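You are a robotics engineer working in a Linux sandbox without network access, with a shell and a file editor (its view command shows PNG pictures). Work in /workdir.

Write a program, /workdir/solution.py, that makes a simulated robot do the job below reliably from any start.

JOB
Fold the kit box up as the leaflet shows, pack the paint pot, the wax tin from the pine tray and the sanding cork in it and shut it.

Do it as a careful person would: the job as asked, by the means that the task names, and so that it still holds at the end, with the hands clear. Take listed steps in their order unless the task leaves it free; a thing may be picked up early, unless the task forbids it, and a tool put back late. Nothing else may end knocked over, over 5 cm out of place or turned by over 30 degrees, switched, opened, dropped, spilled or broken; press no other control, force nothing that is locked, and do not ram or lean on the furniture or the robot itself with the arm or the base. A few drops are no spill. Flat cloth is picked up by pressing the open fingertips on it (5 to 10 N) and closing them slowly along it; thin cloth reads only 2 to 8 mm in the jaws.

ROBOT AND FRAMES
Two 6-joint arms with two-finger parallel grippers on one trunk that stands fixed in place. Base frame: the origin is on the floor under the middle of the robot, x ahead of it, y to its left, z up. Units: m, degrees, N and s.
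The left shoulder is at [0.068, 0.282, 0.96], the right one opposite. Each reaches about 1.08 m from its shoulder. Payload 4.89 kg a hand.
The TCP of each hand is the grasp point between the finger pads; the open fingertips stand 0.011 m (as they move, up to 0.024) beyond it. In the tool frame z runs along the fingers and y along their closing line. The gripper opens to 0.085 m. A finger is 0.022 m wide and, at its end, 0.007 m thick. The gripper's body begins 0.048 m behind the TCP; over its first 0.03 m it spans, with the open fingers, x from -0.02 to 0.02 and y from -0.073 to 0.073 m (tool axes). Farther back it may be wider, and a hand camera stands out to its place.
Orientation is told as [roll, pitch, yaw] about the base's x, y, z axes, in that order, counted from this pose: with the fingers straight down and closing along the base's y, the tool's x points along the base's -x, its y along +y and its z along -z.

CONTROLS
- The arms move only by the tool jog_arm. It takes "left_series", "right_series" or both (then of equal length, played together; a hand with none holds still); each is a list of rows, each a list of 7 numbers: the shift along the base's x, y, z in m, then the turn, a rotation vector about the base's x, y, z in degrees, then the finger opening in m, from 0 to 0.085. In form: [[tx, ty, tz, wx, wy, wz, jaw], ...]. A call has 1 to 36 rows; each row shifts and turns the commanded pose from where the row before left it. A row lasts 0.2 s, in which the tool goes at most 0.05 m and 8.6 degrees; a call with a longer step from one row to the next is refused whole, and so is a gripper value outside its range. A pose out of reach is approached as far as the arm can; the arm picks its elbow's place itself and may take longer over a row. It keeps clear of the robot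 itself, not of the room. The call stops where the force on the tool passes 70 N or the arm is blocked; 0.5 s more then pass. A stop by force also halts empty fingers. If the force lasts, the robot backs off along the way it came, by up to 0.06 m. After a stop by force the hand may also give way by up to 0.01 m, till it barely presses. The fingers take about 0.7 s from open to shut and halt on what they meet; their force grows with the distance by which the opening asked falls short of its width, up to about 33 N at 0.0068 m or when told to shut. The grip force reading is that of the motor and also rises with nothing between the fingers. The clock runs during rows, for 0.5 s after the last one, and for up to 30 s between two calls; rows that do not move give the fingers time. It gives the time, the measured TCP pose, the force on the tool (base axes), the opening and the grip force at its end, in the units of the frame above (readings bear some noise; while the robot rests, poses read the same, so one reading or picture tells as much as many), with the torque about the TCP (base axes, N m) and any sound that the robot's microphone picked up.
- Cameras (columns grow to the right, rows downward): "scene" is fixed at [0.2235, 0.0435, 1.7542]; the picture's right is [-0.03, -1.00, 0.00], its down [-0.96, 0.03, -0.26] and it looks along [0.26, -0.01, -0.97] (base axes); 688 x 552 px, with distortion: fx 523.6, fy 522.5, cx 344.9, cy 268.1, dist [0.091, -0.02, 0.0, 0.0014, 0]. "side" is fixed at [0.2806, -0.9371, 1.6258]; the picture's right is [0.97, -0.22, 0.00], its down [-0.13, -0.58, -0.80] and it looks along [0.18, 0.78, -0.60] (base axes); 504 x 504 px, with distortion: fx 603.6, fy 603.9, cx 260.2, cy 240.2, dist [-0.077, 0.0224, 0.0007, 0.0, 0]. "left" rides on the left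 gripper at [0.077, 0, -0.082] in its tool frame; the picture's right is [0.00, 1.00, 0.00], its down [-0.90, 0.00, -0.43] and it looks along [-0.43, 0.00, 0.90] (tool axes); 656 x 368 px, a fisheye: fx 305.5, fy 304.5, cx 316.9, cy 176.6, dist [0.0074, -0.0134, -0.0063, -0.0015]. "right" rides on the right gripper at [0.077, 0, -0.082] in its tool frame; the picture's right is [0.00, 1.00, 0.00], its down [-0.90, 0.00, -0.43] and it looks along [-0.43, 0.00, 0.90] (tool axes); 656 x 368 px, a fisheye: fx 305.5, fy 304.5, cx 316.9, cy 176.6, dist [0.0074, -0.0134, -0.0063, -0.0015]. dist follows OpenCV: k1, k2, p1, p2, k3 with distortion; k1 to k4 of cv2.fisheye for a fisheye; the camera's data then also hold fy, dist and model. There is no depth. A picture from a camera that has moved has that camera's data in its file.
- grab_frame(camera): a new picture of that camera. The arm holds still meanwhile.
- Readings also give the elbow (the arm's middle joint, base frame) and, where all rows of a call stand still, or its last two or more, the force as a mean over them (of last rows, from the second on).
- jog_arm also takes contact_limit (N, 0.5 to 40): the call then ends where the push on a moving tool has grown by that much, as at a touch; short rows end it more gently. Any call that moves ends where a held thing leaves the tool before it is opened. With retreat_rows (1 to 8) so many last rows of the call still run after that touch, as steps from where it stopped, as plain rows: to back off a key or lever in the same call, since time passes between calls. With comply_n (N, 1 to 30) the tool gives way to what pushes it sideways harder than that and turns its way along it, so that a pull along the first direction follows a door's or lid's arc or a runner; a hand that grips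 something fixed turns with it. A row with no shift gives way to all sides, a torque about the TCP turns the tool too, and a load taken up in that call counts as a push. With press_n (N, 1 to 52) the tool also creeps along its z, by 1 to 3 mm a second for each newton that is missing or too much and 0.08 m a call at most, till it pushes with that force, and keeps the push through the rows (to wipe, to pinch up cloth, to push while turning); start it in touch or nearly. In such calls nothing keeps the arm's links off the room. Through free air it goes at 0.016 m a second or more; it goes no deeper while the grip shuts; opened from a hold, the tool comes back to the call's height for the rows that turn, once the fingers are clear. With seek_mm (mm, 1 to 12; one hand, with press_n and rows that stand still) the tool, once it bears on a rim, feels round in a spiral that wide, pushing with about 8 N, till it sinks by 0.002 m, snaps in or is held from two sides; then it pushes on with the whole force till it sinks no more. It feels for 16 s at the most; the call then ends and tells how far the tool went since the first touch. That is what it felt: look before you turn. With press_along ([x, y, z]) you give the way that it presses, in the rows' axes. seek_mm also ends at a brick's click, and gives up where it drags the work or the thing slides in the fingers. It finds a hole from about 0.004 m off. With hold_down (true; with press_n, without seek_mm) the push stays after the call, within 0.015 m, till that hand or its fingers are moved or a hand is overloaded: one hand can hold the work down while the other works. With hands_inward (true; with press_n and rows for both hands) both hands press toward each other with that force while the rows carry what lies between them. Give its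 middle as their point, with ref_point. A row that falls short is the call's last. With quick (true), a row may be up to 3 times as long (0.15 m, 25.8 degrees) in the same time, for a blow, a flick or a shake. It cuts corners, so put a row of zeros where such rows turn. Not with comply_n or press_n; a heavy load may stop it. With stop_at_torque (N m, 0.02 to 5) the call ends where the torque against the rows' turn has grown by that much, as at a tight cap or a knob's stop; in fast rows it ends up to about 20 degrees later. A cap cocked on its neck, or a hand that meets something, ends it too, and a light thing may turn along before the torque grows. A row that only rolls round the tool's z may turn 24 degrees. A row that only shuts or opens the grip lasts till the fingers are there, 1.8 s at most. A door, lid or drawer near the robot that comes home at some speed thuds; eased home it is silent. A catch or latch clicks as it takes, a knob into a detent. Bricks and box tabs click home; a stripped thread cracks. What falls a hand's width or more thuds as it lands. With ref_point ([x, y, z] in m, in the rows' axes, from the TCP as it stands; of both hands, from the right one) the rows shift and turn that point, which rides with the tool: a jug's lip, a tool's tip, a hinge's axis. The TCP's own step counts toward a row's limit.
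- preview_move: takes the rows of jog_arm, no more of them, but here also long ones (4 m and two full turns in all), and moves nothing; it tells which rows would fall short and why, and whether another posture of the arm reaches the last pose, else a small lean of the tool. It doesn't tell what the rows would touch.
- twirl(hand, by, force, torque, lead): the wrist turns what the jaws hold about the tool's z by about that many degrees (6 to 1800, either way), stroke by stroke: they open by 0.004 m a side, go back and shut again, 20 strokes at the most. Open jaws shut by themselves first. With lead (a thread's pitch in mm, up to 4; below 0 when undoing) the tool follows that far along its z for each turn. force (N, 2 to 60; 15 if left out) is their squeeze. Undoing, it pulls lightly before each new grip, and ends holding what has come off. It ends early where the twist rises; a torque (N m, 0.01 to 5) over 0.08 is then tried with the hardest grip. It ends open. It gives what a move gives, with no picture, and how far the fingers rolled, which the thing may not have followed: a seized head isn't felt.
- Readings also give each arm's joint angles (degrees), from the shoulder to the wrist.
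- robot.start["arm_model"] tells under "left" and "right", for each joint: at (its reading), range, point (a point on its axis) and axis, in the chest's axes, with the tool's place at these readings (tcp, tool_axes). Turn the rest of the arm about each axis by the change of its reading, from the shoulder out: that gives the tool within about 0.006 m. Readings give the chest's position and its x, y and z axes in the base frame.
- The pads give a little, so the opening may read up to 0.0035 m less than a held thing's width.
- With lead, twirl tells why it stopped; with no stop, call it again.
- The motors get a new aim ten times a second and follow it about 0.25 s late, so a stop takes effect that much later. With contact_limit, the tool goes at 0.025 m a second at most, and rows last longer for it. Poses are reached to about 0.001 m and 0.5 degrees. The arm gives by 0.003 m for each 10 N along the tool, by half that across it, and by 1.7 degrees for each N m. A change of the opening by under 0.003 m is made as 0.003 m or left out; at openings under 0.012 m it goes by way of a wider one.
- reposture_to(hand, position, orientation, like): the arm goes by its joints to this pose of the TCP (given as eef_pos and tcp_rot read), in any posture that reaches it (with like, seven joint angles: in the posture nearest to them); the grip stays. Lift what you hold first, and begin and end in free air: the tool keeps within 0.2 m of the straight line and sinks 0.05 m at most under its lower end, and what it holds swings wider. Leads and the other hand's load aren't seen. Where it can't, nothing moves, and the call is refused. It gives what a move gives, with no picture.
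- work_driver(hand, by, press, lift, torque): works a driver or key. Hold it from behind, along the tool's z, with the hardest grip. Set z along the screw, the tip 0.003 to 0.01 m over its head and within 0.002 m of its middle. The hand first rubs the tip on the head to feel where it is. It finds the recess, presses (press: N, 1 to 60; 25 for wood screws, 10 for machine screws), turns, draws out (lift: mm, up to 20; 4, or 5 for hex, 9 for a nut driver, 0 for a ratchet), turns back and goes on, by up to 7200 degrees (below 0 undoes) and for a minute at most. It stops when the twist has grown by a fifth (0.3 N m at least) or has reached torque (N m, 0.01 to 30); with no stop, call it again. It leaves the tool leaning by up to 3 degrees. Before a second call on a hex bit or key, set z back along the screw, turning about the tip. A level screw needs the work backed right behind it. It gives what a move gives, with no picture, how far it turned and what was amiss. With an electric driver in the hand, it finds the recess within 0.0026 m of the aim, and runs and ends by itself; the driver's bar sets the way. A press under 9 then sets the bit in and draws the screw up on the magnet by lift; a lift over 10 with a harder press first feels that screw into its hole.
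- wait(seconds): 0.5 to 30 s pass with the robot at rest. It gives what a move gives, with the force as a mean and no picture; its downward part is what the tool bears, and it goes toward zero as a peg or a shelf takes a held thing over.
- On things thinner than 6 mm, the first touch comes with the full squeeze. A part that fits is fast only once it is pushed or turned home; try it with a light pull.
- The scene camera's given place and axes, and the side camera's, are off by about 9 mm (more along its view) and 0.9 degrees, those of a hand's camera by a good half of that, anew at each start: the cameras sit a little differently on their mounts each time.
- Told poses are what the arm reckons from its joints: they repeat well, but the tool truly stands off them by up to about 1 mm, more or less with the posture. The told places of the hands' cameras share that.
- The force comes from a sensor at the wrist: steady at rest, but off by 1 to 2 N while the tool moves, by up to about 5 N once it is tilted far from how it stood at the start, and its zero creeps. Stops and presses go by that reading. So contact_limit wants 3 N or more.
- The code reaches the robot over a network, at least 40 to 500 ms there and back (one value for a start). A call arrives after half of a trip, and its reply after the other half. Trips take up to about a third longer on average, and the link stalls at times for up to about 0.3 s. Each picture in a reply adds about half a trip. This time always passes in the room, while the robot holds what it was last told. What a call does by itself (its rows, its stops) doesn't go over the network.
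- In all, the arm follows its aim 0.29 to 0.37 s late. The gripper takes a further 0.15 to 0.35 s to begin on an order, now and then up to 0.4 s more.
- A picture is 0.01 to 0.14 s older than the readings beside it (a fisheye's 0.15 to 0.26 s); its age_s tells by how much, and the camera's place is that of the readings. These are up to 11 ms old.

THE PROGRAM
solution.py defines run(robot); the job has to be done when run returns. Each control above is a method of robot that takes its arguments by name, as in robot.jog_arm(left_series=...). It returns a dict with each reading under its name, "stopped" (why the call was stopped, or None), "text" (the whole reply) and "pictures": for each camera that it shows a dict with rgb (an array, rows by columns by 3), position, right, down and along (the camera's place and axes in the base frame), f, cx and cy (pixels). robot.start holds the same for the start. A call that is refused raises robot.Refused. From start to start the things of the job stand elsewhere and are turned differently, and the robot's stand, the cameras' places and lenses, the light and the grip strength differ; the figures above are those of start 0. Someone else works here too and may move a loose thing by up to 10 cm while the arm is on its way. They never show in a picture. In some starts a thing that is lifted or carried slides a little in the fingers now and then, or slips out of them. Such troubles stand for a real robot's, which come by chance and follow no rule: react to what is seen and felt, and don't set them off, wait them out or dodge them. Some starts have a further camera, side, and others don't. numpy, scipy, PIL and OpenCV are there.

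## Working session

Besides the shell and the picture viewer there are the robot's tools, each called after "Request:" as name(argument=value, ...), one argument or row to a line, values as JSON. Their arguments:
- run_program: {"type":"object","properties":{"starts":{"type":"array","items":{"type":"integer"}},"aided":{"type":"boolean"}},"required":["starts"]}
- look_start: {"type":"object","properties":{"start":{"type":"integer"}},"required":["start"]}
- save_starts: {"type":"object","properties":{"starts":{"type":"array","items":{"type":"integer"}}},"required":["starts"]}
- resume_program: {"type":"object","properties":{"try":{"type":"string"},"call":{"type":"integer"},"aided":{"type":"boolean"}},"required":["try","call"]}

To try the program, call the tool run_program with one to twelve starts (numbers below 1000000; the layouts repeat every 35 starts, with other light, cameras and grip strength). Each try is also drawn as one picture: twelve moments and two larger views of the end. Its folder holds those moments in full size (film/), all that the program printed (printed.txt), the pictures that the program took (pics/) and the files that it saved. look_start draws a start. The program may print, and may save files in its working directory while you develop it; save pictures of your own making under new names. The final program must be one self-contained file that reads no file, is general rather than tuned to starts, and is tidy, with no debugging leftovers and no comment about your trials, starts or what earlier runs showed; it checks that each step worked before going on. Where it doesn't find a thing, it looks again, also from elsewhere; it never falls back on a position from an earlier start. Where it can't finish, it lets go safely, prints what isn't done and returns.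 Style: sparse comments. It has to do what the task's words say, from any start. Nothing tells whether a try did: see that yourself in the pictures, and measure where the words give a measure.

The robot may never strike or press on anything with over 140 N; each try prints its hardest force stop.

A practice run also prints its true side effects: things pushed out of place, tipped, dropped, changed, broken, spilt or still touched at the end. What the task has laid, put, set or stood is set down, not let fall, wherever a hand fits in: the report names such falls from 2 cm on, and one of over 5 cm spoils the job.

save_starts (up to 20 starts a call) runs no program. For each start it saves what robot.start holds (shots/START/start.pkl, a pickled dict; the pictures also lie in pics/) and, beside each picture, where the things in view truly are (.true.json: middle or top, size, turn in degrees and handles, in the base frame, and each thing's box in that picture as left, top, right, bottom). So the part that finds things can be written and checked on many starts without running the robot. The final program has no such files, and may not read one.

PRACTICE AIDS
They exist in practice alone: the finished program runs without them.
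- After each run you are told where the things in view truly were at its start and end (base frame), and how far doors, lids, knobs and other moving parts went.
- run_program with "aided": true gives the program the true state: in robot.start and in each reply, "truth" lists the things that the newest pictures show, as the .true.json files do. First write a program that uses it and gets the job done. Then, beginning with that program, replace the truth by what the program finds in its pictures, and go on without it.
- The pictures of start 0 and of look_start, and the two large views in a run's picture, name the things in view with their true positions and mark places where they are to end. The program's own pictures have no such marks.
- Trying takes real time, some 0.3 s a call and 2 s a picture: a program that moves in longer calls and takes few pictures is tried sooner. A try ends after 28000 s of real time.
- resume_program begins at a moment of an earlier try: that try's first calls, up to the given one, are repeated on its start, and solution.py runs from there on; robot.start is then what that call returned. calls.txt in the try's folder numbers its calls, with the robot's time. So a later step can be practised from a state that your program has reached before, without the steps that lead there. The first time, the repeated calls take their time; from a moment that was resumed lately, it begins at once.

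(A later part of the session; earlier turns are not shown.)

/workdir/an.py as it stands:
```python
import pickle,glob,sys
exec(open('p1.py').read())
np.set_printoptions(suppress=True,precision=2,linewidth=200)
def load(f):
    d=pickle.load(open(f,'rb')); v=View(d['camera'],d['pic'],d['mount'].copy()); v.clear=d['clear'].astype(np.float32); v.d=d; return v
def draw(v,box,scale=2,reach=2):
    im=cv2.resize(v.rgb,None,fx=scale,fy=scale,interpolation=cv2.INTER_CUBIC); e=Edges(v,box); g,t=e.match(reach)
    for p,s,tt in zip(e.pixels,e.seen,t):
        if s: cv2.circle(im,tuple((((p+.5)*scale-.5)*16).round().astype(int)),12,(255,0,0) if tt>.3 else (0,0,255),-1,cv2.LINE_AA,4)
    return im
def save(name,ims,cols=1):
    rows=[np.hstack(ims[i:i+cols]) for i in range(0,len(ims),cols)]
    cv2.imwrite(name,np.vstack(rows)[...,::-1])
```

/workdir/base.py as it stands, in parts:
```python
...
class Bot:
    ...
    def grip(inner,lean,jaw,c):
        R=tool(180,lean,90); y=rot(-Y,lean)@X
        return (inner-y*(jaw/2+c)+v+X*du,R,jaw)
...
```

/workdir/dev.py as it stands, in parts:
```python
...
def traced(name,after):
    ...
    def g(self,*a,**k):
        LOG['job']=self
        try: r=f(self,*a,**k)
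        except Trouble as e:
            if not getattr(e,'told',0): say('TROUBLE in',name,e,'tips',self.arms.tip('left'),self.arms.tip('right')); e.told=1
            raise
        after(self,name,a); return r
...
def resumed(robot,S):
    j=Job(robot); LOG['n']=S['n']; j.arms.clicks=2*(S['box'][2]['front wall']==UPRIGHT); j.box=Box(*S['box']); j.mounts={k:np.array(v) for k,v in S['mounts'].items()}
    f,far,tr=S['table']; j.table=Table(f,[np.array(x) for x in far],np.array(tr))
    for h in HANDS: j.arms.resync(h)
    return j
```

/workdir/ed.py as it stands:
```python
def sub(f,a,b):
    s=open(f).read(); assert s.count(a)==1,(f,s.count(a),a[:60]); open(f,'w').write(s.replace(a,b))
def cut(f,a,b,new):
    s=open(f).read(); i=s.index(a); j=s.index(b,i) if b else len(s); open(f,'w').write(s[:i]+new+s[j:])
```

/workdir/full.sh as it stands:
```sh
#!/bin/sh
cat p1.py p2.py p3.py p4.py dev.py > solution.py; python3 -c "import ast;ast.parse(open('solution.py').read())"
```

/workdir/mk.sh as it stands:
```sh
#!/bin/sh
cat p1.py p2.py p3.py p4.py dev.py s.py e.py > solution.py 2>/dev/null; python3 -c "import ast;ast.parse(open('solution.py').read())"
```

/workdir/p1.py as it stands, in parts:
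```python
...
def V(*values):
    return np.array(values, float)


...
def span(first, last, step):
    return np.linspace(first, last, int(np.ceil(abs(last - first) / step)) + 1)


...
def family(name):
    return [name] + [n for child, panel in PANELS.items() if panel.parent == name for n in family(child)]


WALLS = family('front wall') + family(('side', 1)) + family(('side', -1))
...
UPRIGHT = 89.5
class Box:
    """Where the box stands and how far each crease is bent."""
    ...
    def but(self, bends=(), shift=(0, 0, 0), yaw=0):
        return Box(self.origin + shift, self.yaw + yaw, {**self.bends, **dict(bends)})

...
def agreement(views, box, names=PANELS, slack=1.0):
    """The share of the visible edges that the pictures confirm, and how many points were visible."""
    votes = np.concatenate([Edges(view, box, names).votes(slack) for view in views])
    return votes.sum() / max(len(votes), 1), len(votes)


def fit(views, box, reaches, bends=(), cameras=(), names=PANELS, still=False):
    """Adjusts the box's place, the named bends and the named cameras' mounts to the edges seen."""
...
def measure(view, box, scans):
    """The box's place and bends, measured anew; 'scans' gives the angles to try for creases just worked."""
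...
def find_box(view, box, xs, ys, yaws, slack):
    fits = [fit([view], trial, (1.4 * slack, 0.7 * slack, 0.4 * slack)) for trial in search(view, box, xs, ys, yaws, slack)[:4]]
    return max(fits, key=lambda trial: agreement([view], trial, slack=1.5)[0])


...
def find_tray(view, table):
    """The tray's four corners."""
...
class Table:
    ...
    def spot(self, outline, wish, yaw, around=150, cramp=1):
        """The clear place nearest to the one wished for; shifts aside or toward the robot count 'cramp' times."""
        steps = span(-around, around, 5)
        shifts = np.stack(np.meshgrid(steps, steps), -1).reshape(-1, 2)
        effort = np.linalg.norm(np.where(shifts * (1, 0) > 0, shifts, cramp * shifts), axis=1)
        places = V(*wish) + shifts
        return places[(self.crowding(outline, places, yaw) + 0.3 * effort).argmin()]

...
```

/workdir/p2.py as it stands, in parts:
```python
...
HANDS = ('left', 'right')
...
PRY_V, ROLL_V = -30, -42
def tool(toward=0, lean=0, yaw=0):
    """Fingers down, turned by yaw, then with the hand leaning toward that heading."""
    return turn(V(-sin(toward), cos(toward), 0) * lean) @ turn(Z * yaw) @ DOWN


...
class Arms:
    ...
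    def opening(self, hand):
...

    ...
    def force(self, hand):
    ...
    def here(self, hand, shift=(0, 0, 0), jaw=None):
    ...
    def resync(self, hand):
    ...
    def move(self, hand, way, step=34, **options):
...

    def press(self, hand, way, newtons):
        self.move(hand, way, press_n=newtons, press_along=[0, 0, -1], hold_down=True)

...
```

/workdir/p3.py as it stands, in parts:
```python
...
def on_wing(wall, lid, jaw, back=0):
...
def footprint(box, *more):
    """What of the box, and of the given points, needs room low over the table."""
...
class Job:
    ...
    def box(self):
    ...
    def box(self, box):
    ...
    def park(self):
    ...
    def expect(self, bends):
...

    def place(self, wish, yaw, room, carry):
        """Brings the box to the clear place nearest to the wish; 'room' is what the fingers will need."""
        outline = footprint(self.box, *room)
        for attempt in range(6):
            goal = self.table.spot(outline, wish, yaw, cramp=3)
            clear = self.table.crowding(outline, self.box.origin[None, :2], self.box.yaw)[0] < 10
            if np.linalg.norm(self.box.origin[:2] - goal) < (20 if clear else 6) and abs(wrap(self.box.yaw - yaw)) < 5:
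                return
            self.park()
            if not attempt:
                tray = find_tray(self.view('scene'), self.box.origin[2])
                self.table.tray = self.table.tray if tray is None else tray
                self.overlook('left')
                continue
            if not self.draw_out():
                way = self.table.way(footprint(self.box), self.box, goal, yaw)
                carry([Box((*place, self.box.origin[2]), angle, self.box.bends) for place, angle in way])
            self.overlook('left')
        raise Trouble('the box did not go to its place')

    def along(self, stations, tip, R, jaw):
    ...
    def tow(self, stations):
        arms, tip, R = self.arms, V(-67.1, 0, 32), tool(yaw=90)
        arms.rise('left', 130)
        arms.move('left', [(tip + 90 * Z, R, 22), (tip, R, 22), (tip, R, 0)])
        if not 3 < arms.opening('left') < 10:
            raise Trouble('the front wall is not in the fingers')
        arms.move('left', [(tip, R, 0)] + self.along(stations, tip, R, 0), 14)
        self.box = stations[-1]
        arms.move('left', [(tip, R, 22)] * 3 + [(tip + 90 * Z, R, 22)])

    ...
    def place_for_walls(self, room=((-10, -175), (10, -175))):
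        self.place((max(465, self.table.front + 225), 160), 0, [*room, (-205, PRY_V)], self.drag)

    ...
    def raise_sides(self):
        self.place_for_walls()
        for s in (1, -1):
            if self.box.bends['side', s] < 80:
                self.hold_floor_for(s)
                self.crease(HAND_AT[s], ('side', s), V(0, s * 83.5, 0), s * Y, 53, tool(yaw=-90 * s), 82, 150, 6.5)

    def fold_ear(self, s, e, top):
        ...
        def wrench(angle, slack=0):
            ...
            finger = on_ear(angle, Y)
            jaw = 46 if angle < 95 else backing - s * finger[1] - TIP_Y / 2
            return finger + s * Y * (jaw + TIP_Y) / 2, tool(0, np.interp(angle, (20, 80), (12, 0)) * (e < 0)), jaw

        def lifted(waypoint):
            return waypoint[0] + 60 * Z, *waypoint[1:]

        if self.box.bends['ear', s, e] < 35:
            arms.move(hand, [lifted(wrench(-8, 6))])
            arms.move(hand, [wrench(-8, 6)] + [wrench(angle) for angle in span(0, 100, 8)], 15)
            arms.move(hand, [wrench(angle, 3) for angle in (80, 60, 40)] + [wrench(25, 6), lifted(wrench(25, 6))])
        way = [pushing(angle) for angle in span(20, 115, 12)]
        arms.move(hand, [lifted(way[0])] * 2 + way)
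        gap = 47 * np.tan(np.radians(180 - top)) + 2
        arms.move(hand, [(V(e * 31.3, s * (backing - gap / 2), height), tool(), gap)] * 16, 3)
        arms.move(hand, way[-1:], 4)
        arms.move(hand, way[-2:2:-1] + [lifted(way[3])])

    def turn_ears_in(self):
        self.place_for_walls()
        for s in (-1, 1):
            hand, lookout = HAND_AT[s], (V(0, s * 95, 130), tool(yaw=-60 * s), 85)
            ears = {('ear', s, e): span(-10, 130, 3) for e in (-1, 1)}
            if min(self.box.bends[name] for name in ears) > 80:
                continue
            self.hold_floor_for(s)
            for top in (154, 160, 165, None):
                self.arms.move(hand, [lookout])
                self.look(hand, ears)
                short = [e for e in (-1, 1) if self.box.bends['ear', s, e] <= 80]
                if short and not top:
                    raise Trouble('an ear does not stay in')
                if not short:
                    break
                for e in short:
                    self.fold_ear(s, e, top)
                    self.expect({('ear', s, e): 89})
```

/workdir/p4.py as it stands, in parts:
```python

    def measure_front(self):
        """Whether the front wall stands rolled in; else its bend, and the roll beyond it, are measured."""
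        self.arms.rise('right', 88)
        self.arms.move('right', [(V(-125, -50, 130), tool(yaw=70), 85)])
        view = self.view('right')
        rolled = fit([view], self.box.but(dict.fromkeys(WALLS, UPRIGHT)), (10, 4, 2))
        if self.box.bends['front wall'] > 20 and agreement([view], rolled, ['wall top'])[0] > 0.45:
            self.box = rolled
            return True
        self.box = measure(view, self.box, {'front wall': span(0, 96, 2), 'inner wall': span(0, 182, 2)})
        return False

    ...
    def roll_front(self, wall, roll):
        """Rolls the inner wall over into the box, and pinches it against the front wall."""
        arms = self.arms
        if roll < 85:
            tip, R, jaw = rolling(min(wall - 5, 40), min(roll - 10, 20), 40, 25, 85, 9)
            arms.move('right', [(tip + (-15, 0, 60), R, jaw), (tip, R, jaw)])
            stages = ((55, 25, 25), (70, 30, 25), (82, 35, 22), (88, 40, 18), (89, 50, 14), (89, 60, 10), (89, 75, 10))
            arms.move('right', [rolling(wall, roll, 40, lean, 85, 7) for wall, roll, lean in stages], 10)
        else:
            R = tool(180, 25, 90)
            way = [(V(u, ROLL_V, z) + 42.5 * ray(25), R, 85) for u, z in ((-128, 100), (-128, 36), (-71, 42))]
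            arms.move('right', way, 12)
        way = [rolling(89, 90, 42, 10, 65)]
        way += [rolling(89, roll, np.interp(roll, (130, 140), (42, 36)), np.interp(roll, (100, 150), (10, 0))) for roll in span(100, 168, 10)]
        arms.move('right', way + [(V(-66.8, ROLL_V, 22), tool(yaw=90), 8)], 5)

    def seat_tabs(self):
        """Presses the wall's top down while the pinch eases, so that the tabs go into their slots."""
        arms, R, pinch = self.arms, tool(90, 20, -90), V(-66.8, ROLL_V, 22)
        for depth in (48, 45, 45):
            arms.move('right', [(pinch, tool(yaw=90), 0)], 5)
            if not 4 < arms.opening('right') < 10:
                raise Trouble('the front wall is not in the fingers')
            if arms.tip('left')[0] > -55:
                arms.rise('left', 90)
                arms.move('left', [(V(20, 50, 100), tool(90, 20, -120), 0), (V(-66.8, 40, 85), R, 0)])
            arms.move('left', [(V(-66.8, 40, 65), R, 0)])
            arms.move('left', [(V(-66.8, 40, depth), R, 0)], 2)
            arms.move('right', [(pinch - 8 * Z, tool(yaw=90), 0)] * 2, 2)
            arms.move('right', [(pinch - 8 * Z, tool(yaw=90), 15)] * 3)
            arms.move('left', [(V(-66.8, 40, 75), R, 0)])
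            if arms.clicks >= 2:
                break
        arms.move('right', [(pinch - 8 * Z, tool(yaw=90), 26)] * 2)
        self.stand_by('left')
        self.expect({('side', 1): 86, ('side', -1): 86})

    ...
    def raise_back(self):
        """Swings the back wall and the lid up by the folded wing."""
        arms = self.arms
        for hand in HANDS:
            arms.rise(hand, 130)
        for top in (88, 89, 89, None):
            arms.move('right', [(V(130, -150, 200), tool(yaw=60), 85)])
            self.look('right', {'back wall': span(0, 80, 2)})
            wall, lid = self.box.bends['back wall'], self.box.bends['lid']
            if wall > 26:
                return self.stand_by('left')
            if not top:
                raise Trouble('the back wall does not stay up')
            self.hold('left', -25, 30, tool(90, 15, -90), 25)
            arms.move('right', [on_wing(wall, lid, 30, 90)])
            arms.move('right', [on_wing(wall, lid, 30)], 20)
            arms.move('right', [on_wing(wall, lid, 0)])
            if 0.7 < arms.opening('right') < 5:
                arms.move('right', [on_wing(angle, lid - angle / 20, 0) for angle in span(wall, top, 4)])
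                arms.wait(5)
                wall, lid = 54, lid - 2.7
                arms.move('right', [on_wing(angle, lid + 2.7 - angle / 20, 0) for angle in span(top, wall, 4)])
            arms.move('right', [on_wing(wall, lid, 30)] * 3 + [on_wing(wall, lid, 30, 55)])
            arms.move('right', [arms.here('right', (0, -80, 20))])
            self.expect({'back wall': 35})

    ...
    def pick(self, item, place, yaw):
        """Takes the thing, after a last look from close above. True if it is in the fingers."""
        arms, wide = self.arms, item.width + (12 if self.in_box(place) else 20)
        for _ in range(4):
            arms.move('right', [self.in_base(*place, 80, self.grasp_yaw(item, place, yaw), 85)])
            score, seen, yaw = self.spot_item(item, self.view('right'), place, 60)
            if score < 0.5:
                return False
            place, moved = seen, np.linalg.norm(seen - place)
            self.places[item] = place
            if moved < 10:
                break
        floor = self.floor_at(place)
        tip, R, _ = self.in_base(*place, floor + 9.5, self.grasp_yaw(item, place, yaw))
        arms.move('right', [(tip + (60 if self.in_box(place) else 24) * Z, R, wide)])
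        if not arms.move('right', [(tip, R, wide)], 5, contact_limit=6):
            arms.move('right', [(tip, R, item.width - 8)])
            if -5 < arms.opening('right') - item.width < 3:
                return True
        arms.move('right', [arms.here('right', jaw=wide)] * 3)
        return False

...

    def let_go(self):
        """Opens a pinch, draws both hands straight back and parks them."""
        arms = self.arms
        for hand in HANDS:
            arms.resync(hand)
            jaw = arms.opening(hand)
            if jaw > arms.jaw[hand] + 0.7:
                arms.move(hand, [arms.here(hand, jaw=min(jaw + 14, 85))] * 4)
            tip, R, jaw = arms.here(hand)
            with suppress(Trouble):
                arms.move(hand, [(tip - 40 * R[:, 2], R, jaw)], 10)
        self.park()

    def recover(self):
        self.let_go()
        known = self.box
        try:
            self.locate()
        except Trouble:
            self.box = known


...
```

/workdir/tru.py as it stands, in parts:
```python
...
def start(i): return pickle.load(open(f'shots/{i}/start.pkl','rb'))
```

Request:
resume_program(
  try="040_start25",
  call=137,
  aided=false,
)

```text
start 25: the program ran to its end; ended at 725 s after 225 calls; force stops 0; side effects: none; picture: runs/044_start25/film.png
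truly, at the start (base frame, m): kit box middle [0.474, 0.264, 0.741], turned 30.0 degrees; paint pot middle [0.294, 0.056, 0.756], turned -163.0 degrees; kit box inside top [0.473, 0.265, 0.742], turned 30.0 degrees; wax tin middle [0.315, -0.017, 0.754], turned -163.0 degrees; sanding cork middle [0.338, -0.092, 0.754], turned -163.0 degrees; kit box right lid wing middle [0.464, 0.481, 0.741], turned to 0.0 degrees (shut 90.0, open 0.0); kit box right back ear middle [0.521, 0.402, 0.741], turned to 0.0 degrees (shut 90.0, open 0.0); box leaflet middle [0.853, 0.063, 0.873], turned -89.0 degrees; kit box lid middle [0.379, 0.427, 0.741], turned to 0.0 degrees (shut 90.0, open 0.0); kit box right side middle [0.569, 0.319, 0.741], turned to -0.0 degrees (shut 90.0, open 0.0); kit box inner wall middle [0.551, 0.131, 0.741], turned to 0.0 degrees (shut 90.0, open 0.0); kit box back wall middle [0.426, 0.347, 0.741], turned to -0.0 degrees (shut 90.0, open 0.0); kit box lid flap middle [0.334, 0.503, 0.741], turned to 0.0 degrees (shut 90.0, open 0.0); kit box wall top middle [0.537, 0.156, 0.741], turned to -0.0 degrees (shut 90.0, open 0.0); kit box front wall middle [0.523, 0.181, 0.741], turned to -0.0 degrees (shut 90.0, open 0.0); kit box left front ear middle [0.428, 0.125, 0.741], turned to -0.0 degrees (shut 90.0, open 0.0)
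truly, at the end (base frame, m): kit box middle [0.597, 0.31, 0.741], turned -76.0 degrees; paint pot middle [0.294, 0.056, 0.756], turned -163.0 degrees; kit box inside top [0.598, 0.31, 0.742], turned -76.0 degrees; wax tin middle [0.315, -0.017, 0.754], turned -163.0 degrees; sanding cork middle [0.338, -0.092, 0.754], turned -163.0 degrees; kit box inner wall middle [0.448, 0.272, 0.741], turned to 0.0 degrees (shut 90.0, open 0.0); kit box wall top middle [0.476, 0.279, 0.741], turned to 0.0 degrees (shut 90.0, open 0.0); kit box front wall middle [0.504, 0.286, 0.741], turned to -0.0 degrees (shut 90.0, open 0.0); kit box right front ear middle [0.528, 0.194, 0.765], turned to -7.9 degrees (shut 90.0, open 0.0); kit box left front ear middle [0.481, 0.375, 0.766], turned to -9.1 degrees (shut 90.0, open 0.0); kit box right side middle [0.62, 0.221, 0.766], turned to 72.4 degrees (shut 90.0, open 0.0); kit box left side middle [0.576, 0.394, 0.767], turned to 82.4 degrees (shut 90.0, open 0.0); kit box back wall middle [0.69, 0.334, 0.741], turned to 0.0 degrees (shut 90.0, open 0.0); kit box right back ear middle [0.713, 0.242, 0.765], turned to -6.6 degrees (shut 90.0, open 0.0); kit box left back ear middle [0.667, 0.422, 0.766], turned to -9.2 degrees (shut 90.0, open 0.0); pine tray middle [0.316, -0.019, 0.746], turned -163.0 degrees
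truly, parts that move: kit box right lid wing turns from 90 (shut) to 0 (open) degrees: 0 at the start, 0 to 0 on the way, 0 at the end; kit box right back ear turns from 90 (shut) to 0 (open) degrees: 0 at the start, -8.6 to 0 on the way, -6.6 at the end; kit box lid turns from 90 (shut) to 0 (open) degrees: 0 at the start, 0 to 0.2 on the way, 0 at the end; kit box right side turns from 90 (shut) to 0 (open) degrees: -0 at the start, -0 to 86.2 on the way, 72.4 at the end; kit box inner wall turns from 90 (shut) to 0 (open) degrees: 0 at the start, -0.1 to 0.2 on the way, 0 at the end; kit box back wall turns from 90 (shut) to 0 (open) degrees: -0 at the start, -0.3 to -0 on the way, 0 at the end; kit box lid flap turns from 90 (shut) to 0 (open) degrees: 0 at the start, 0 to 0 on the way, 0 at the end; kit box wall top turns from 90 (shut) to 0 (open) degrees: -0 at the start, -0.2 to 0.5 on the way, 0 at the end
9 12 85 22 20 22 20 22 18 20 19 19 19 19 19 19 18 20 19 21 19 15 19 18 19 20 18 19 18 20 19
6 12 85 12 13 10 11 10 13 14 12 14 13 13 13 12 13 12 14 12 14 15 13 15 13 14 13 15 13 14 13
9 7 85 23 20 22 21 23 21 22 22 22 22 23 22 23 21 22 21 24 21 23 22 22 21 22 22 22 21 22 22
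9 12 76 7 19 20 19 20 18 21 19 21 19 19 19 19 18 19 17 20 18 19 19 19 19 18 18 20 18 19 20
```

```bash
cd /workdir && cat > t7.py <<'EOF'
from an import *
v=load('runs/040_start25/v133.pkl'); box=Box(*v.d['box'])
x,y=box.origin[:2]; steps=span(-130,130,7.2)
b=fit([v],find_box(v,box,x+steps,y+steps,box.yaw+span(-24,24,2.4),6),(3,2))
print(repr(b.origin.tolist()),repr(b.yaw))
v=load('runs/040_start25/v129.pkl'); print(find_tray(v,box.origin[2]).tolist())
EOF
python3 t7.py
```

```text
[425.58136158694174, 261.25906164183823, 740.4155988397912] 4.256670450910922
[[301.9745178222656, -142.71340942382812], [234.55414199829102, 86.51589965820312], [327.1337585449219, 113.74520874023438], [394.55413818359375, -115.48410034179688]]
```

```bash
cd /workdir && cat > e.py <<'EOF'
def run(robot):
    j=resumed(robot,S); a=j.arms; LOG['n']=137
    j.box=Box([425.58136158694174, 261.25906164183823, 740.4155988397912],4.256670450910922,j.box.bends); a.jaw['left']=85
    j.table.tray=np.array([[301.9745178222656, -142.71340942382812], [234.55414199829102, 86.51589965820312], [327.1337585449219, 113.74520874023438], [394.55413818359375, -115.48410034179688]])
    R=tool()
    def tell(w): print(w,a.tip('left'),a.force('left'),round(a.opening('left'),1),a.reading['left_tcp_rot'])
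    outline=footprint(j.box,(-10,-175),(10,-175),(-205,PRY_V))
    goal=j.table.spot(outline,(465,160),0,cramp=3)
    way=j.table.way(footprint(j.box),j.box,goal,0); print(way)
    st=[Box((*p,j.box.origin[2]),an,j.box.bends) for p,an in way]
    tip=V(0,0,a.tip('left')[2]-9)
    pts=j.along(st,tip,R,85)
    oc=a.call
    def cc(c,**k): print(np.array(k['left_series'])*(1000,1000,1000,1,1,1,1000)); return oc(c,**k)
    a.call=cc
    try: a.move('left',[(tip,R,85)]*2+pts,12); tell(0)
    except Trouble as t: print(a.reading['text'][:400].replace('\n',' / ')); tell('stop')
EOF
./mk.sh
```

```text
(no output)
```

Request:
resume_program(
  try="040_start25",
  call=137,
  aided=false,
)

```text
start 25: the program ran to its end; ended at 234 s after 1 calls; force stops 0; side effects: kit box is still touched; picture: runs/045_start25/film.png
truly, at the start (base frame, m): kit box middle [0.474, 0.264, 0.741], turned 30.0 degrees; paint pot middle [0.294, 0.056, 0.756], turned -163.0 degrees; kit box inside top [0.473, 0.265, 0.742], turned 30.0 degrees; wax tin middle [0.315, -0.017, 0.754], turned -163.0 degrees; sanding cork middle [0.338, -0.092, 0.754], turned -163.0 degrees; kit box right lid wing middle [0.464, 0.481, 0.741], turned to 0.0 degrees (shut 90.0, open 0.0); kit box right back ear middle [0.521, 0.402, 0.741], turned to 0.0 degrees (shut 90.0, open 0.0); box leaflet middle [0.853, 0.063, 0.873], turned -89.0 degrees; kit box lid middle [0.379, 0.427, 0.741], turned to 0.0 degrees (shut 90.0, open 0.0); kit box right side middle [0.569, 0.319, 0.741], turned to -0.0 degrees (shut 90.0, open 0.0); kit box inner wall middle [0.551, 0.131, 0.741], turned to 0.0 degrees (shut 90.0, open 0.0); kit box back wall middle [0.426, 0.347, 0.741], turned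 to -0.0 degrees (shut 90.0, open 0.0); kit box lid flap middle [0.334, 0.503, 0.741], turned to 0.0 degrees (shut 90.0, open 0.0); kit box wall top middle [0.537, 0.156, 0.741], turned to -0.0 degrees (shut 90.0, open 0.0); kit box front wall middle [0.523, 0.181, 0.741], turned to -0.0 degrees (shut 90.0, open 0.0); kit box left front ear middle [0.428, 0.125, 0.741], turned to -0.0 degrees (shut 90.0, open 0.0)
truly, at the end (base frame, m): kit box middle [0.429, 0.222, 0.741], turned -87.0 degrees; paint pot middle [0.294, 0.056, 0.756], turned -163.0 degrees; kit box inside top [0.43, 0.222, 0.742], turned -87.0 degrees; wax tin middle [0.315, -0.017, 0.754], turned -163.0 degrees; sanding cork middle [0.338, -0.092, 0.754], turned -163.0 degrees; kit box right side middle [0.433, 0.137, 0.768], turned to 85.6 degrees (shut 90.0, open 0.0); kit box left side middle [0.425, 0.307, 0.768], turned to 86.1 degrees (shut 90.0, open 0.0); kit box back wall middle [0.525, 0.227, 0.741], turned to 0.0 degrees (shut 90.0, open 0.0); kit box front wall middle [0.333, 0.218, 0.741], turned to 0.1 degrees (shut 90.0, open 0.0); kit box right back ear middle [0.528, 0.137, 0.767], turned to -8.6 degrees (shut 90.0, open 0.0); kit box wall top middle [0.304, 0.216, 0.741], turned to -0.0 degrees (shut 90.0, open 0.0); kit box right front ear middle [0.337, 0.128, 0.767], turned to -8.6 degrees (shut 90.0, open 0.0); kit box left back ear middle [0.52, 0.316, 0.767], turned to -9.3 degrees (shut 90.0, open 0.0); kit box left front ear middle [0.329, 0.308, 0.767], turned to -9.4 degrees (shut 90.0, open 0.0); kit box inner wall middle [0.276, 0.215, 0.741], turned to -0.0 degrees (shut 90.0, open 0.0); kit box lid middle [0.618, 0.231, 0.741], turned to -0.0 degrees (shut 90.0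, open 0.0)
truly, parts that move: kit box right lid wing turns from 90 (shut) to 0 (open) degrees: 0 at the start, 0 to 0 on the way, 0 at the end; kit box right back ear turns from 90 (shut) to 0 (open) degrees: 0 at the start, -8.6 to 0 on the way, -8.6 at the end; kit box lid turns from 90 (shut) to 0 (open) degrees: 0 at the start, 0 to 0 on the way, -0 at the end; kit box right side turns from 90 (shut) to 0 (open) degrees: -0 at the start, -0 to 86.2 on the way, 85.6 at the end; kit box inner wall turns from 90 (shut) to 0 (open) degrees: 0 at the start, 0 to 0 on the way, -0 at the end; kit box back wall turns from 90 (shut) to 0 (open) degrees: -0 at the start, -0 to -0 on the way, 0 at the end; kit box lid flap turns from 90 (shut) to 0 (open) degrees: 0 at the start, 0 to 0 on the way, 0 at the end; kit box wall top turns from 90 (shut) to 0 (open) degrees: -0 at the start, -0 to -0 on the way, -0 at the end
[(array([425.6, 261.3]), np.float64(4.256670450910922)), (array([427.7, 235.6]), np.float64(2.128335225455463)), (array([430., 210.]), np.float64(4.440892098500626e-15)), (array([430., 210.]), np.float64(4.440892098500626e-15))]
[[-1.4  0.2 -8.7  0.   0.   0.2 85. ]
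 [ 0.   0.   0.   0.   0.   0.  85. ]
 [ 0.   0.   0.   0.   0.   0.  85. ]
 [ 0.7 -8.5  0.   0.   0.  -0.7 85. ]
 [ 0.7 -8.5  0.   0.   0.  -0.7 85. ]
 [ 0.7 -8.5  0.   0.   0.  -0.7 85. ]
 [ 0.8 -8.5  0.   0.   0.  -0.7 85. ]
 [ 0.8 -8.5  0.   0.   0.  -0.7 85. ]
 [ 0.8 -8.5  0.   0.   0.  -0.7 85. ]
 [ 0.   0.   0.   0.   0.  -0.  85. ]]
0 [  1.2 -47.9   0.4] [-1.5  9.9 22.1] 86.7 [1.3, 0.0, 0.2]
```

```bash
cd /workdir; ls runs/040_start23/v*.pkl | tail -14 | tr '\n' ' '; cat > t5.py <<'EOF'
from an import *
import glob
ims=[]
for f in sorted(glob.glob('runs/040_start23/v*.pkl')):
    v=load(f); d=v.d
    if d['by']!='measure_front': continue
    box=Box(*d['box']); t=d['true']
    rolled=fit([v],box.but(dict.fromkeys(WALLS,UPRIGHT)),(10,4,2))
    m=measure(v,box,{'front wall':span(0,96,2),'inner wall':span(0,182,2)})
    print(f[-8:],'rolled %.2f'%agreement([v],rolled,['wall top'])[0],'meas',m.origin,round(m.yaw,1),[round(m.bends[k]) for k in('front wall','wall top','inner wall')],'%.2f'%agreement([v],m,family('front wall'))[0],'true',t[0],t[1],[t[2][k] for k in('front wall','wall top','inner wall')],'%.2f'%agreement([v],Box((*t[0][:2],740),t[1],t[2]),family('front wall'),2)[0])
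    ims.append(draw(v,m,1))
save('o.png',ims[-4:],2)
EOF
python3 t5.py; cat > e.py <<'EOF'
def run(robot):
    print(robot.start['text'][:1200])
EOF
./mk.sh
```

```text
runs/040_start23/v270.pkl runs/040_start23/v274.pkl runs/040_start23/v276.pkl runs/040_start23/v280.pkl runs/040_start23/v290.pkl runs/040_start23/v296.pkl runs/040_start23/v307.pkl runs/040_start23/v311.pkl runs/040_start23/v317.pkl runs/040_start23/v328.pkl runs/040_start23/v329.pkl runs/040_start23/v332.pkl runs/040_start23/v336.pkl runs/040_start23/v342.pkl v237.pkl rolled 0.34 meas [409.8  163.35 740.02] 3.3 [1, 0, -2] 1.00 true [409. 164. 740.] 3.0 [0.0, -0.0, -0.0] 1.00
v253.pkl rolled 0.37 meas [410.42 163.24 740.02] 3.5 [2, 0, 24] 1.00 true [410. 164. 740.] 3.0 [0.1, -0.2, 26.6] 0.99
v260.pkl rolled 0.34 meas [410.67 163.55 740.02] 3.5 [45, 0, 32] 0.86 true [410. 164. 740.] 3.0 [46.8, 1.2, 27.7] 0.80
v296.pkl rolled 0.11 meas [429.21 137.75 740.02] 358.7 [55, 0, -4] 0.41 true [409. 141. 740.] -2.0 [49.7, 27.4, 68.4] 0.36
v317.pkl rolled 0.00 meas [423.67 142.04 740.02] 358.8 [55, 0, 4] 0.40 true [408. 145. 740.] -2.0 [49.6, 27.4, 68.4] 0.32
v342.pkl rolled 0.02 meas [413.78 148.61 740.02] -1.8 [48, 0, 27] 0.54 true [406. 149. 740.] -2.0 [49.5, 27.4, 68.4] 0.14
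```

View /workdir/o.png

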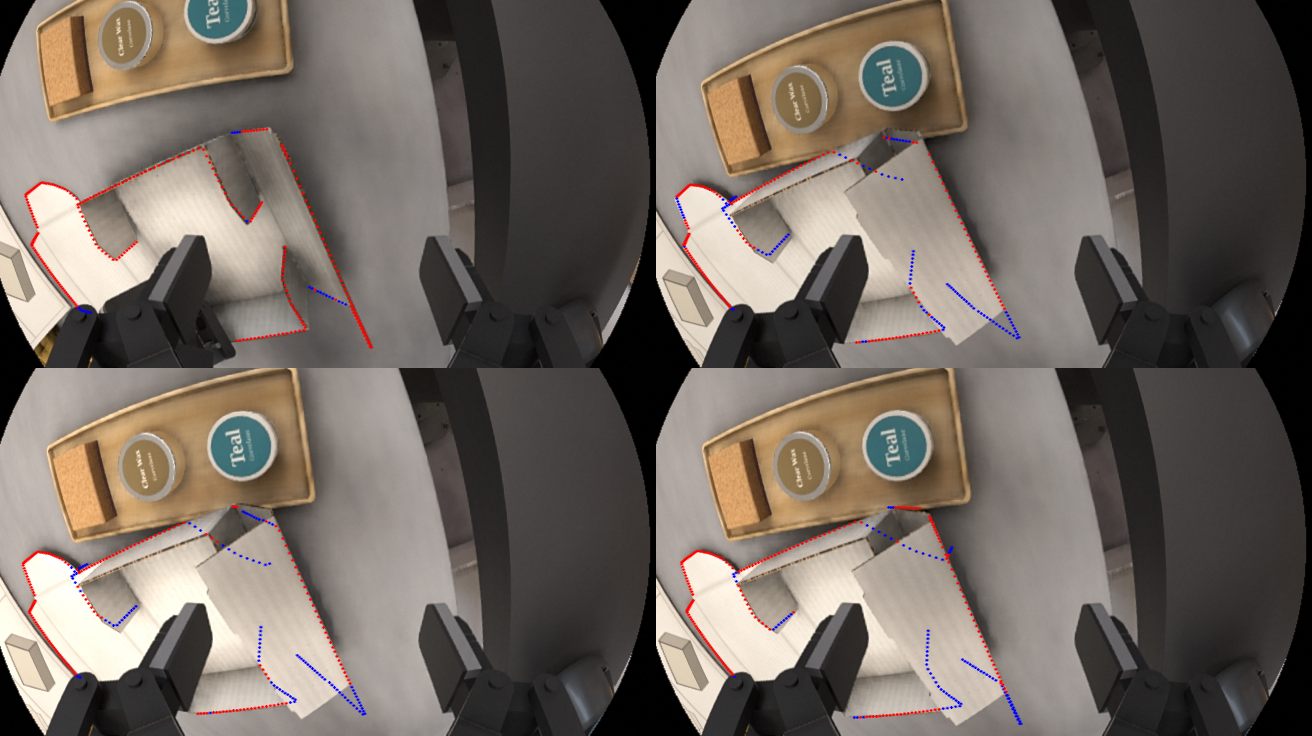

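Request:
resume_program(
  try="040_start23",
  call=302,
  aided=false,
)

```text
start 23: the program ran to its end; ended at 573 s after 0 calls; force stops 0; side effects: kit box is still touched; picture: runs/046_start23/film.png
truly, at the start (base frame, m): kit box middle [0.446, 0.189, 0.741], turned 52.0 degrees; paint pot middle [0.318, -0.01, 0.756], turned -102.0 degrees; kit box inside top [0.445, 0.189, 0.742], turned 52.0 degrees; wax tin middle [0.393, -0.025, 0.754], turned -102.0 degrees; sanding cork middle [0.469, -0.04, 0.754], turned -102.0 degrees; kit box right side middle [0.513, 0.276, 0.741], turned to -0.0 degrees (shut 90.0, open 0.0); pine tray middle [0.395, -0.025, 0.746], turned -102.0 degrees; kit box left front ear middle [0.456, 0.043, 0.741], turned to -0.0 degrees (shut 90.0, open 0.0); kit box right back ear middle [0.437, 0.334, 0.741], turned to 0.0 degrees (shut 90.0, open 0.0); kit box right front ear middle [0.59, 0.217, 0.741], turned to -0.0 degrees (shut 90.0, open 0.0); kit box inner wall middle [0.568, 0.095, 0.741], turned to 0.0 degrees (shut 90.0, open 0.0); kit box wall top middle [0.545, 0.112, 0.741], turned to -0.0 degrees (shut 90.0, open 0.0); box leaflet middle [0.842, 0.036, 0.873], turned -84.0 degrees; kit box front wall middle [0.523, 0.13, 0.741], turned to -0.0 degrees (shut 90.0, open 0.0); kit box right lid wing middle [0.355, 0.385, 0.741], turned to 0.0 degrees (shut 90.0, open 0.0); kit box left side middle [0.379, 0.101, 0.741], turned to -0.0 degrees (shut 90.0, open 0.0)
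truly, at the end (base frame, m): kit box middle [0.41, 0.142, 0.751], turned -93.0 degrees; paint pot middle [0.31, 0.028, 0.756], turned -103.0 degrees; kit box inside top [0.411, 0.142, 0.752], turned -93.0 degrees; wax tin middle [0.384, 0.01, 0.754], turned -103.0 degrees; sanding cork middle [0.46, -0.008, 0.754], turned -103.0 degrees; kit box left back ear middle [0.484, 0.195, 0.768], turned to 86.9 degrees (shut 90.0, open 0.0); kit box back wall middle [0.505, 0.138, 0.741], turned to 8.1 degrees (shut 90.0, open 0.0); kit box right back ear middle [0.479, 0.082, 0.769], turned to 87.6 degrees (shut 90.0, open 0.0); kit box left side middle [0.417, 0.226, 0.777], turned to 87.0 degrees (shut 90.0, open 0.0); kit box wall top middle [0.312, 0.146, 0.808], turned to 27.4 degrees (shut 90.0, open 0.0); kit box right side middle [0.41, 0.057, 0.777], turned to 86.7 degrees (shut 90.0, open 0.0); kit box front wall middle [0.327, 0.145, 0.783], turned to 49.6 degrees (shut 90.0, open 0.0); kit box inner wall middle [0.336, 0.145, 0.822], turned to 68.4 degrees (shut 90.0, open 0.0); kit box left front ear middle [0.349, 0.2, 0.788], turned to 88.5 degrees (shut 90.0, open 0.0); kit box right front ear middle [0.344, 0.089, 0.788], turned to 88.4 degrees (shut 90.0, open 0.0); kit box lid middle [0.598, 0.133, 0.741], turned to -0.0 degrees (shut 90.0, open 0.0)
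truly, parts that move: kit box right side turns from 90 (shut) to 0 (open) degrees: -0 at the start, -0 to 88.2 on the way, 86.7 at the end; kit box left front ear turns from 90 (shut) to 0 (open) degrees: -0 at the start, -0 to 89.9 on the way, 88.5 at the end; kit box right back ear turns from 90 (shut) to 0 (open) degrees: 0 at the start, 0 to 88.3 on the way, 87.6 at the end; kit box right front ear turns from 90 (shut) to 0 (open) degrees: -0 at the start, -0 to 89.9 on the way, 88.4 at the end; kit box inner wall turns from 90 (shut) to 0 (open) degrees: 0 at the start, 0 to 122.8 on the way, 68.4 at the end; kit box wall top turns from 90 (shut) to 0 (open) degrees: -0 at the start, -0 to 56.8 on the way, 27.4 at the end; kit box front wall turns from 90 (shut) to 0 (open) degrees: -0 at the start, -0 to 90.4 on the way, 49.6 at the end; kit box right lid wing turns from 90 (shut) to 0 (open) degrees: 0 at the start, 0 to 0 on the way, 0 at the end
time_s: 572.5
left_eef_pos: [0.4647, 0.153, 0.7668]
left_tcp_rot: [13.9, -6.0, -157.3]
left_contact_force: [-2.8, 1.7, 37.6]
left_still pressing with: 38
left_ft_torque: [-0.18, 0.27, -0.08]
left_opening: 0.0
left_gripper_force: 11.8
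left_joint angles: [9.5, 23.1, 0.0, 131.8, 157.4, 75.1, -146.8]
left_elbow: [0.224, 0.386, 1.3511]
right_eef_pos: [0.2193, 0.0997, 0.8109]
right_tcp_rot: [-25.0, 0.1, 88.7]
right_contact_force: [-0.1, -1.0, 0.7]
right_ft_torque: [0.1, 0.07, 0.07]
right_opening: 0.0848
right_gripper_force: 0.1
right_joint angles: [68.9, 26.6, 0.0, 119.4, 154.9, 113.4, -21.6]
right_elbow: [0.1222, -0.24, 1.34]
right hand out of reach, approached as far as the arm can: row 1 (row 1: the arm would meet the robot's body; short by 0.029 m and 0.0 degrees)
right joints allow a turn about the tool's z of: [0.0, 0.0]
chest position: [-0.0007, -0.0001, 0.96]
chest axes: [[1.0, 0.0, 0.0006], [0.0, 1.0, 0.0001], [-0.0006, -0.0001, 1.0]]
stops so far: 1, the hardest at 70 N
```

```bash
cd /workdir && cat > x.py <<'EOF'
from ed import *
sub('p4.py',"min(roll - 10, 20), 40, 25, 85, 9)","np.clip(roll - 10, 15, 20), 40, 18, 85, 9)")
sub('p4.py',"((55, 25, 25), (70, 30, 25), (82, 35, 22), (88, 40, 18),","((55, 25, 18), (70, 30, 18), (82, 35, 18), (88, 40, 18),")
sub('p4.py',"[(V(-66.8, ROLL_V, 22), tool(yaw=90), 8)], 5)","[(V(-66.8, ROLL_V, 22), tool(yaw=90), 0)], 5)\n        self.expect({'front wall': 50, 'wall top': 27, 'inner wall': 69})")
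sub('p4.py',"arms.move('right', [(pinch, tool(yaw=90), 0)], 5)","arms.move('right', [(pinch, tool(yaw=90), 0)] * 6, 5)")
sub('p4.py',"on_wing(wall, lid, 30, 90)])","on_wing(wall, lid, 30, 52)])")
cut('p4.py',"    def let_go(self):","    def recover(self):",'''    def let_go(self):
        """Opens a pinch, draws both hands straight back, the one that holds down last, and parks them."""
        arms = self.arms
        for hand in sorted(HANDS, key=lambda hand: arms.force(hand)[2]):
            arms.resync(hand)
            jaw = arms.opening(hand)
            if jaw > 0.7:
                arms.move(hand, [arms.here(hand, jaw=60 if jaw < 25 else min(jaw + 14, 85))] * 6)
            tip, R, jaw = arms.here(hand)
            with suppress(Trouble):
                arms.move(hand, [(tip - 50 * R[:, 2], R, jaw)], 10)
        self.park()

''')
sub('p3.py',"def place(self, wish, yaw, room, carry):","def place(self, wish, yaw, room, carry, cramp=1):")
sub('p3.py',"wish, yaw, cramp=3)","wish, yaw, cramp=cramp)")
sub('p3.py',"(-205, PRY_V)], self.drag)","(-205, PRY_V)], self.drag, 3)")
sub('p3.py',"82, 150, 6.5)","82, 148, 6.5)\n                self.expect({('ear', s, e): -6 for e in (1, -1)})")
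sub('p3.py',"[lifted(wrench(-8, 6))]","[lifted(wrench(-12, 6))]")
sub('p3.py',"[wrench(-8, 6)] +","[wrench(-12, 6)] +")
sub('p3.py',"span(-10, 130, 3)","span(-16, 130, 3)")
sub('dev.py',"'tips',self.arms.tip('left'),self.arms.tip('right'))","'tips',self.arms.tip('left'),self.arms.tip('right'),'open',round(self.arms.opening('left'),1),round(self.arms.opening('right'),1),[l[:200] for l in self.arms.reading['text'].split('\\n') if 'out of reach' in l])")
EOF
python3 x.py; ./full.sh; grep -n "opening(" p2.py p3.py p4.py
```

```text
p2.py:31:        self.jaw = {hand: min(85, self.opening(hand)) for hand in HANDS}
p2.py:47:    def opening(self, hand):
p2.py:137:        jaw = self.opening(hand)
p3.py:265:        if not 3 < arms.opening('left') < 10:
p4.py:47:            if not 4 < arms.opening('right') < 10:
p4.py:118:            if 0.7 < arms.opening('right') < 5:
p4.py:187:            if -5 < arms.opening('right') - item.width < 3:
p4.py:213:            if arms.opening('right') < item.width - 6:
p4.py:298:            jaw = arms.opening(hand)
```

```bash
cd /workdir && cat > x.py <<'EOF'
from ed import *
sub('p2.py',"    def press(self, hand, way, newtons):",'''    def grip(self, hand, waypoint):
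        """Shuts the fingers at this waypoint; their opening once they have come to rest."""
        self.move(hand, [waypoint] * 6, 5)
        return self.opening(hand)

    def press(self, hand, way, newtons):''')
sub('p3.py',"""(tip, R, 22), (tip, R, 0)])
        if not 3 < arms.opening('left') < 10:""","""(tip, R, 22)])
        if not 3 < arms.grip('left', (tip, R, 0)) < 10:""")
sub('p4.py',"""            arms.move('right', [(pinch, tool(yaw=90), 0)] * 6, 5)
            if not 4 < arms.opening('right') < 10:""","""            if not 4 < arms.grip('right', (pinch, tool(yaw=90), 0)) < 10:""")
sub('p4.py',"""            arms.move('right', [on_wing(wall, lid, 0)])
            if 0.7 < arms.opening('right') < 5:""","""            if 0.7 < arms.grip('right', on_wing(wall, lid, 0)) < 5:""")
sub('p4.py',"""            arms.move('right', [(tip, R, item.width - 8)])
            if -5 < arms.opening('right') - item.width < 3:""","""            if -5 < arms.grip('right', (tip, R, item.width - 8)) - item.width < 3:""")
EOF
python3 x.py; ./full.sh
```

```text
(no output)
```

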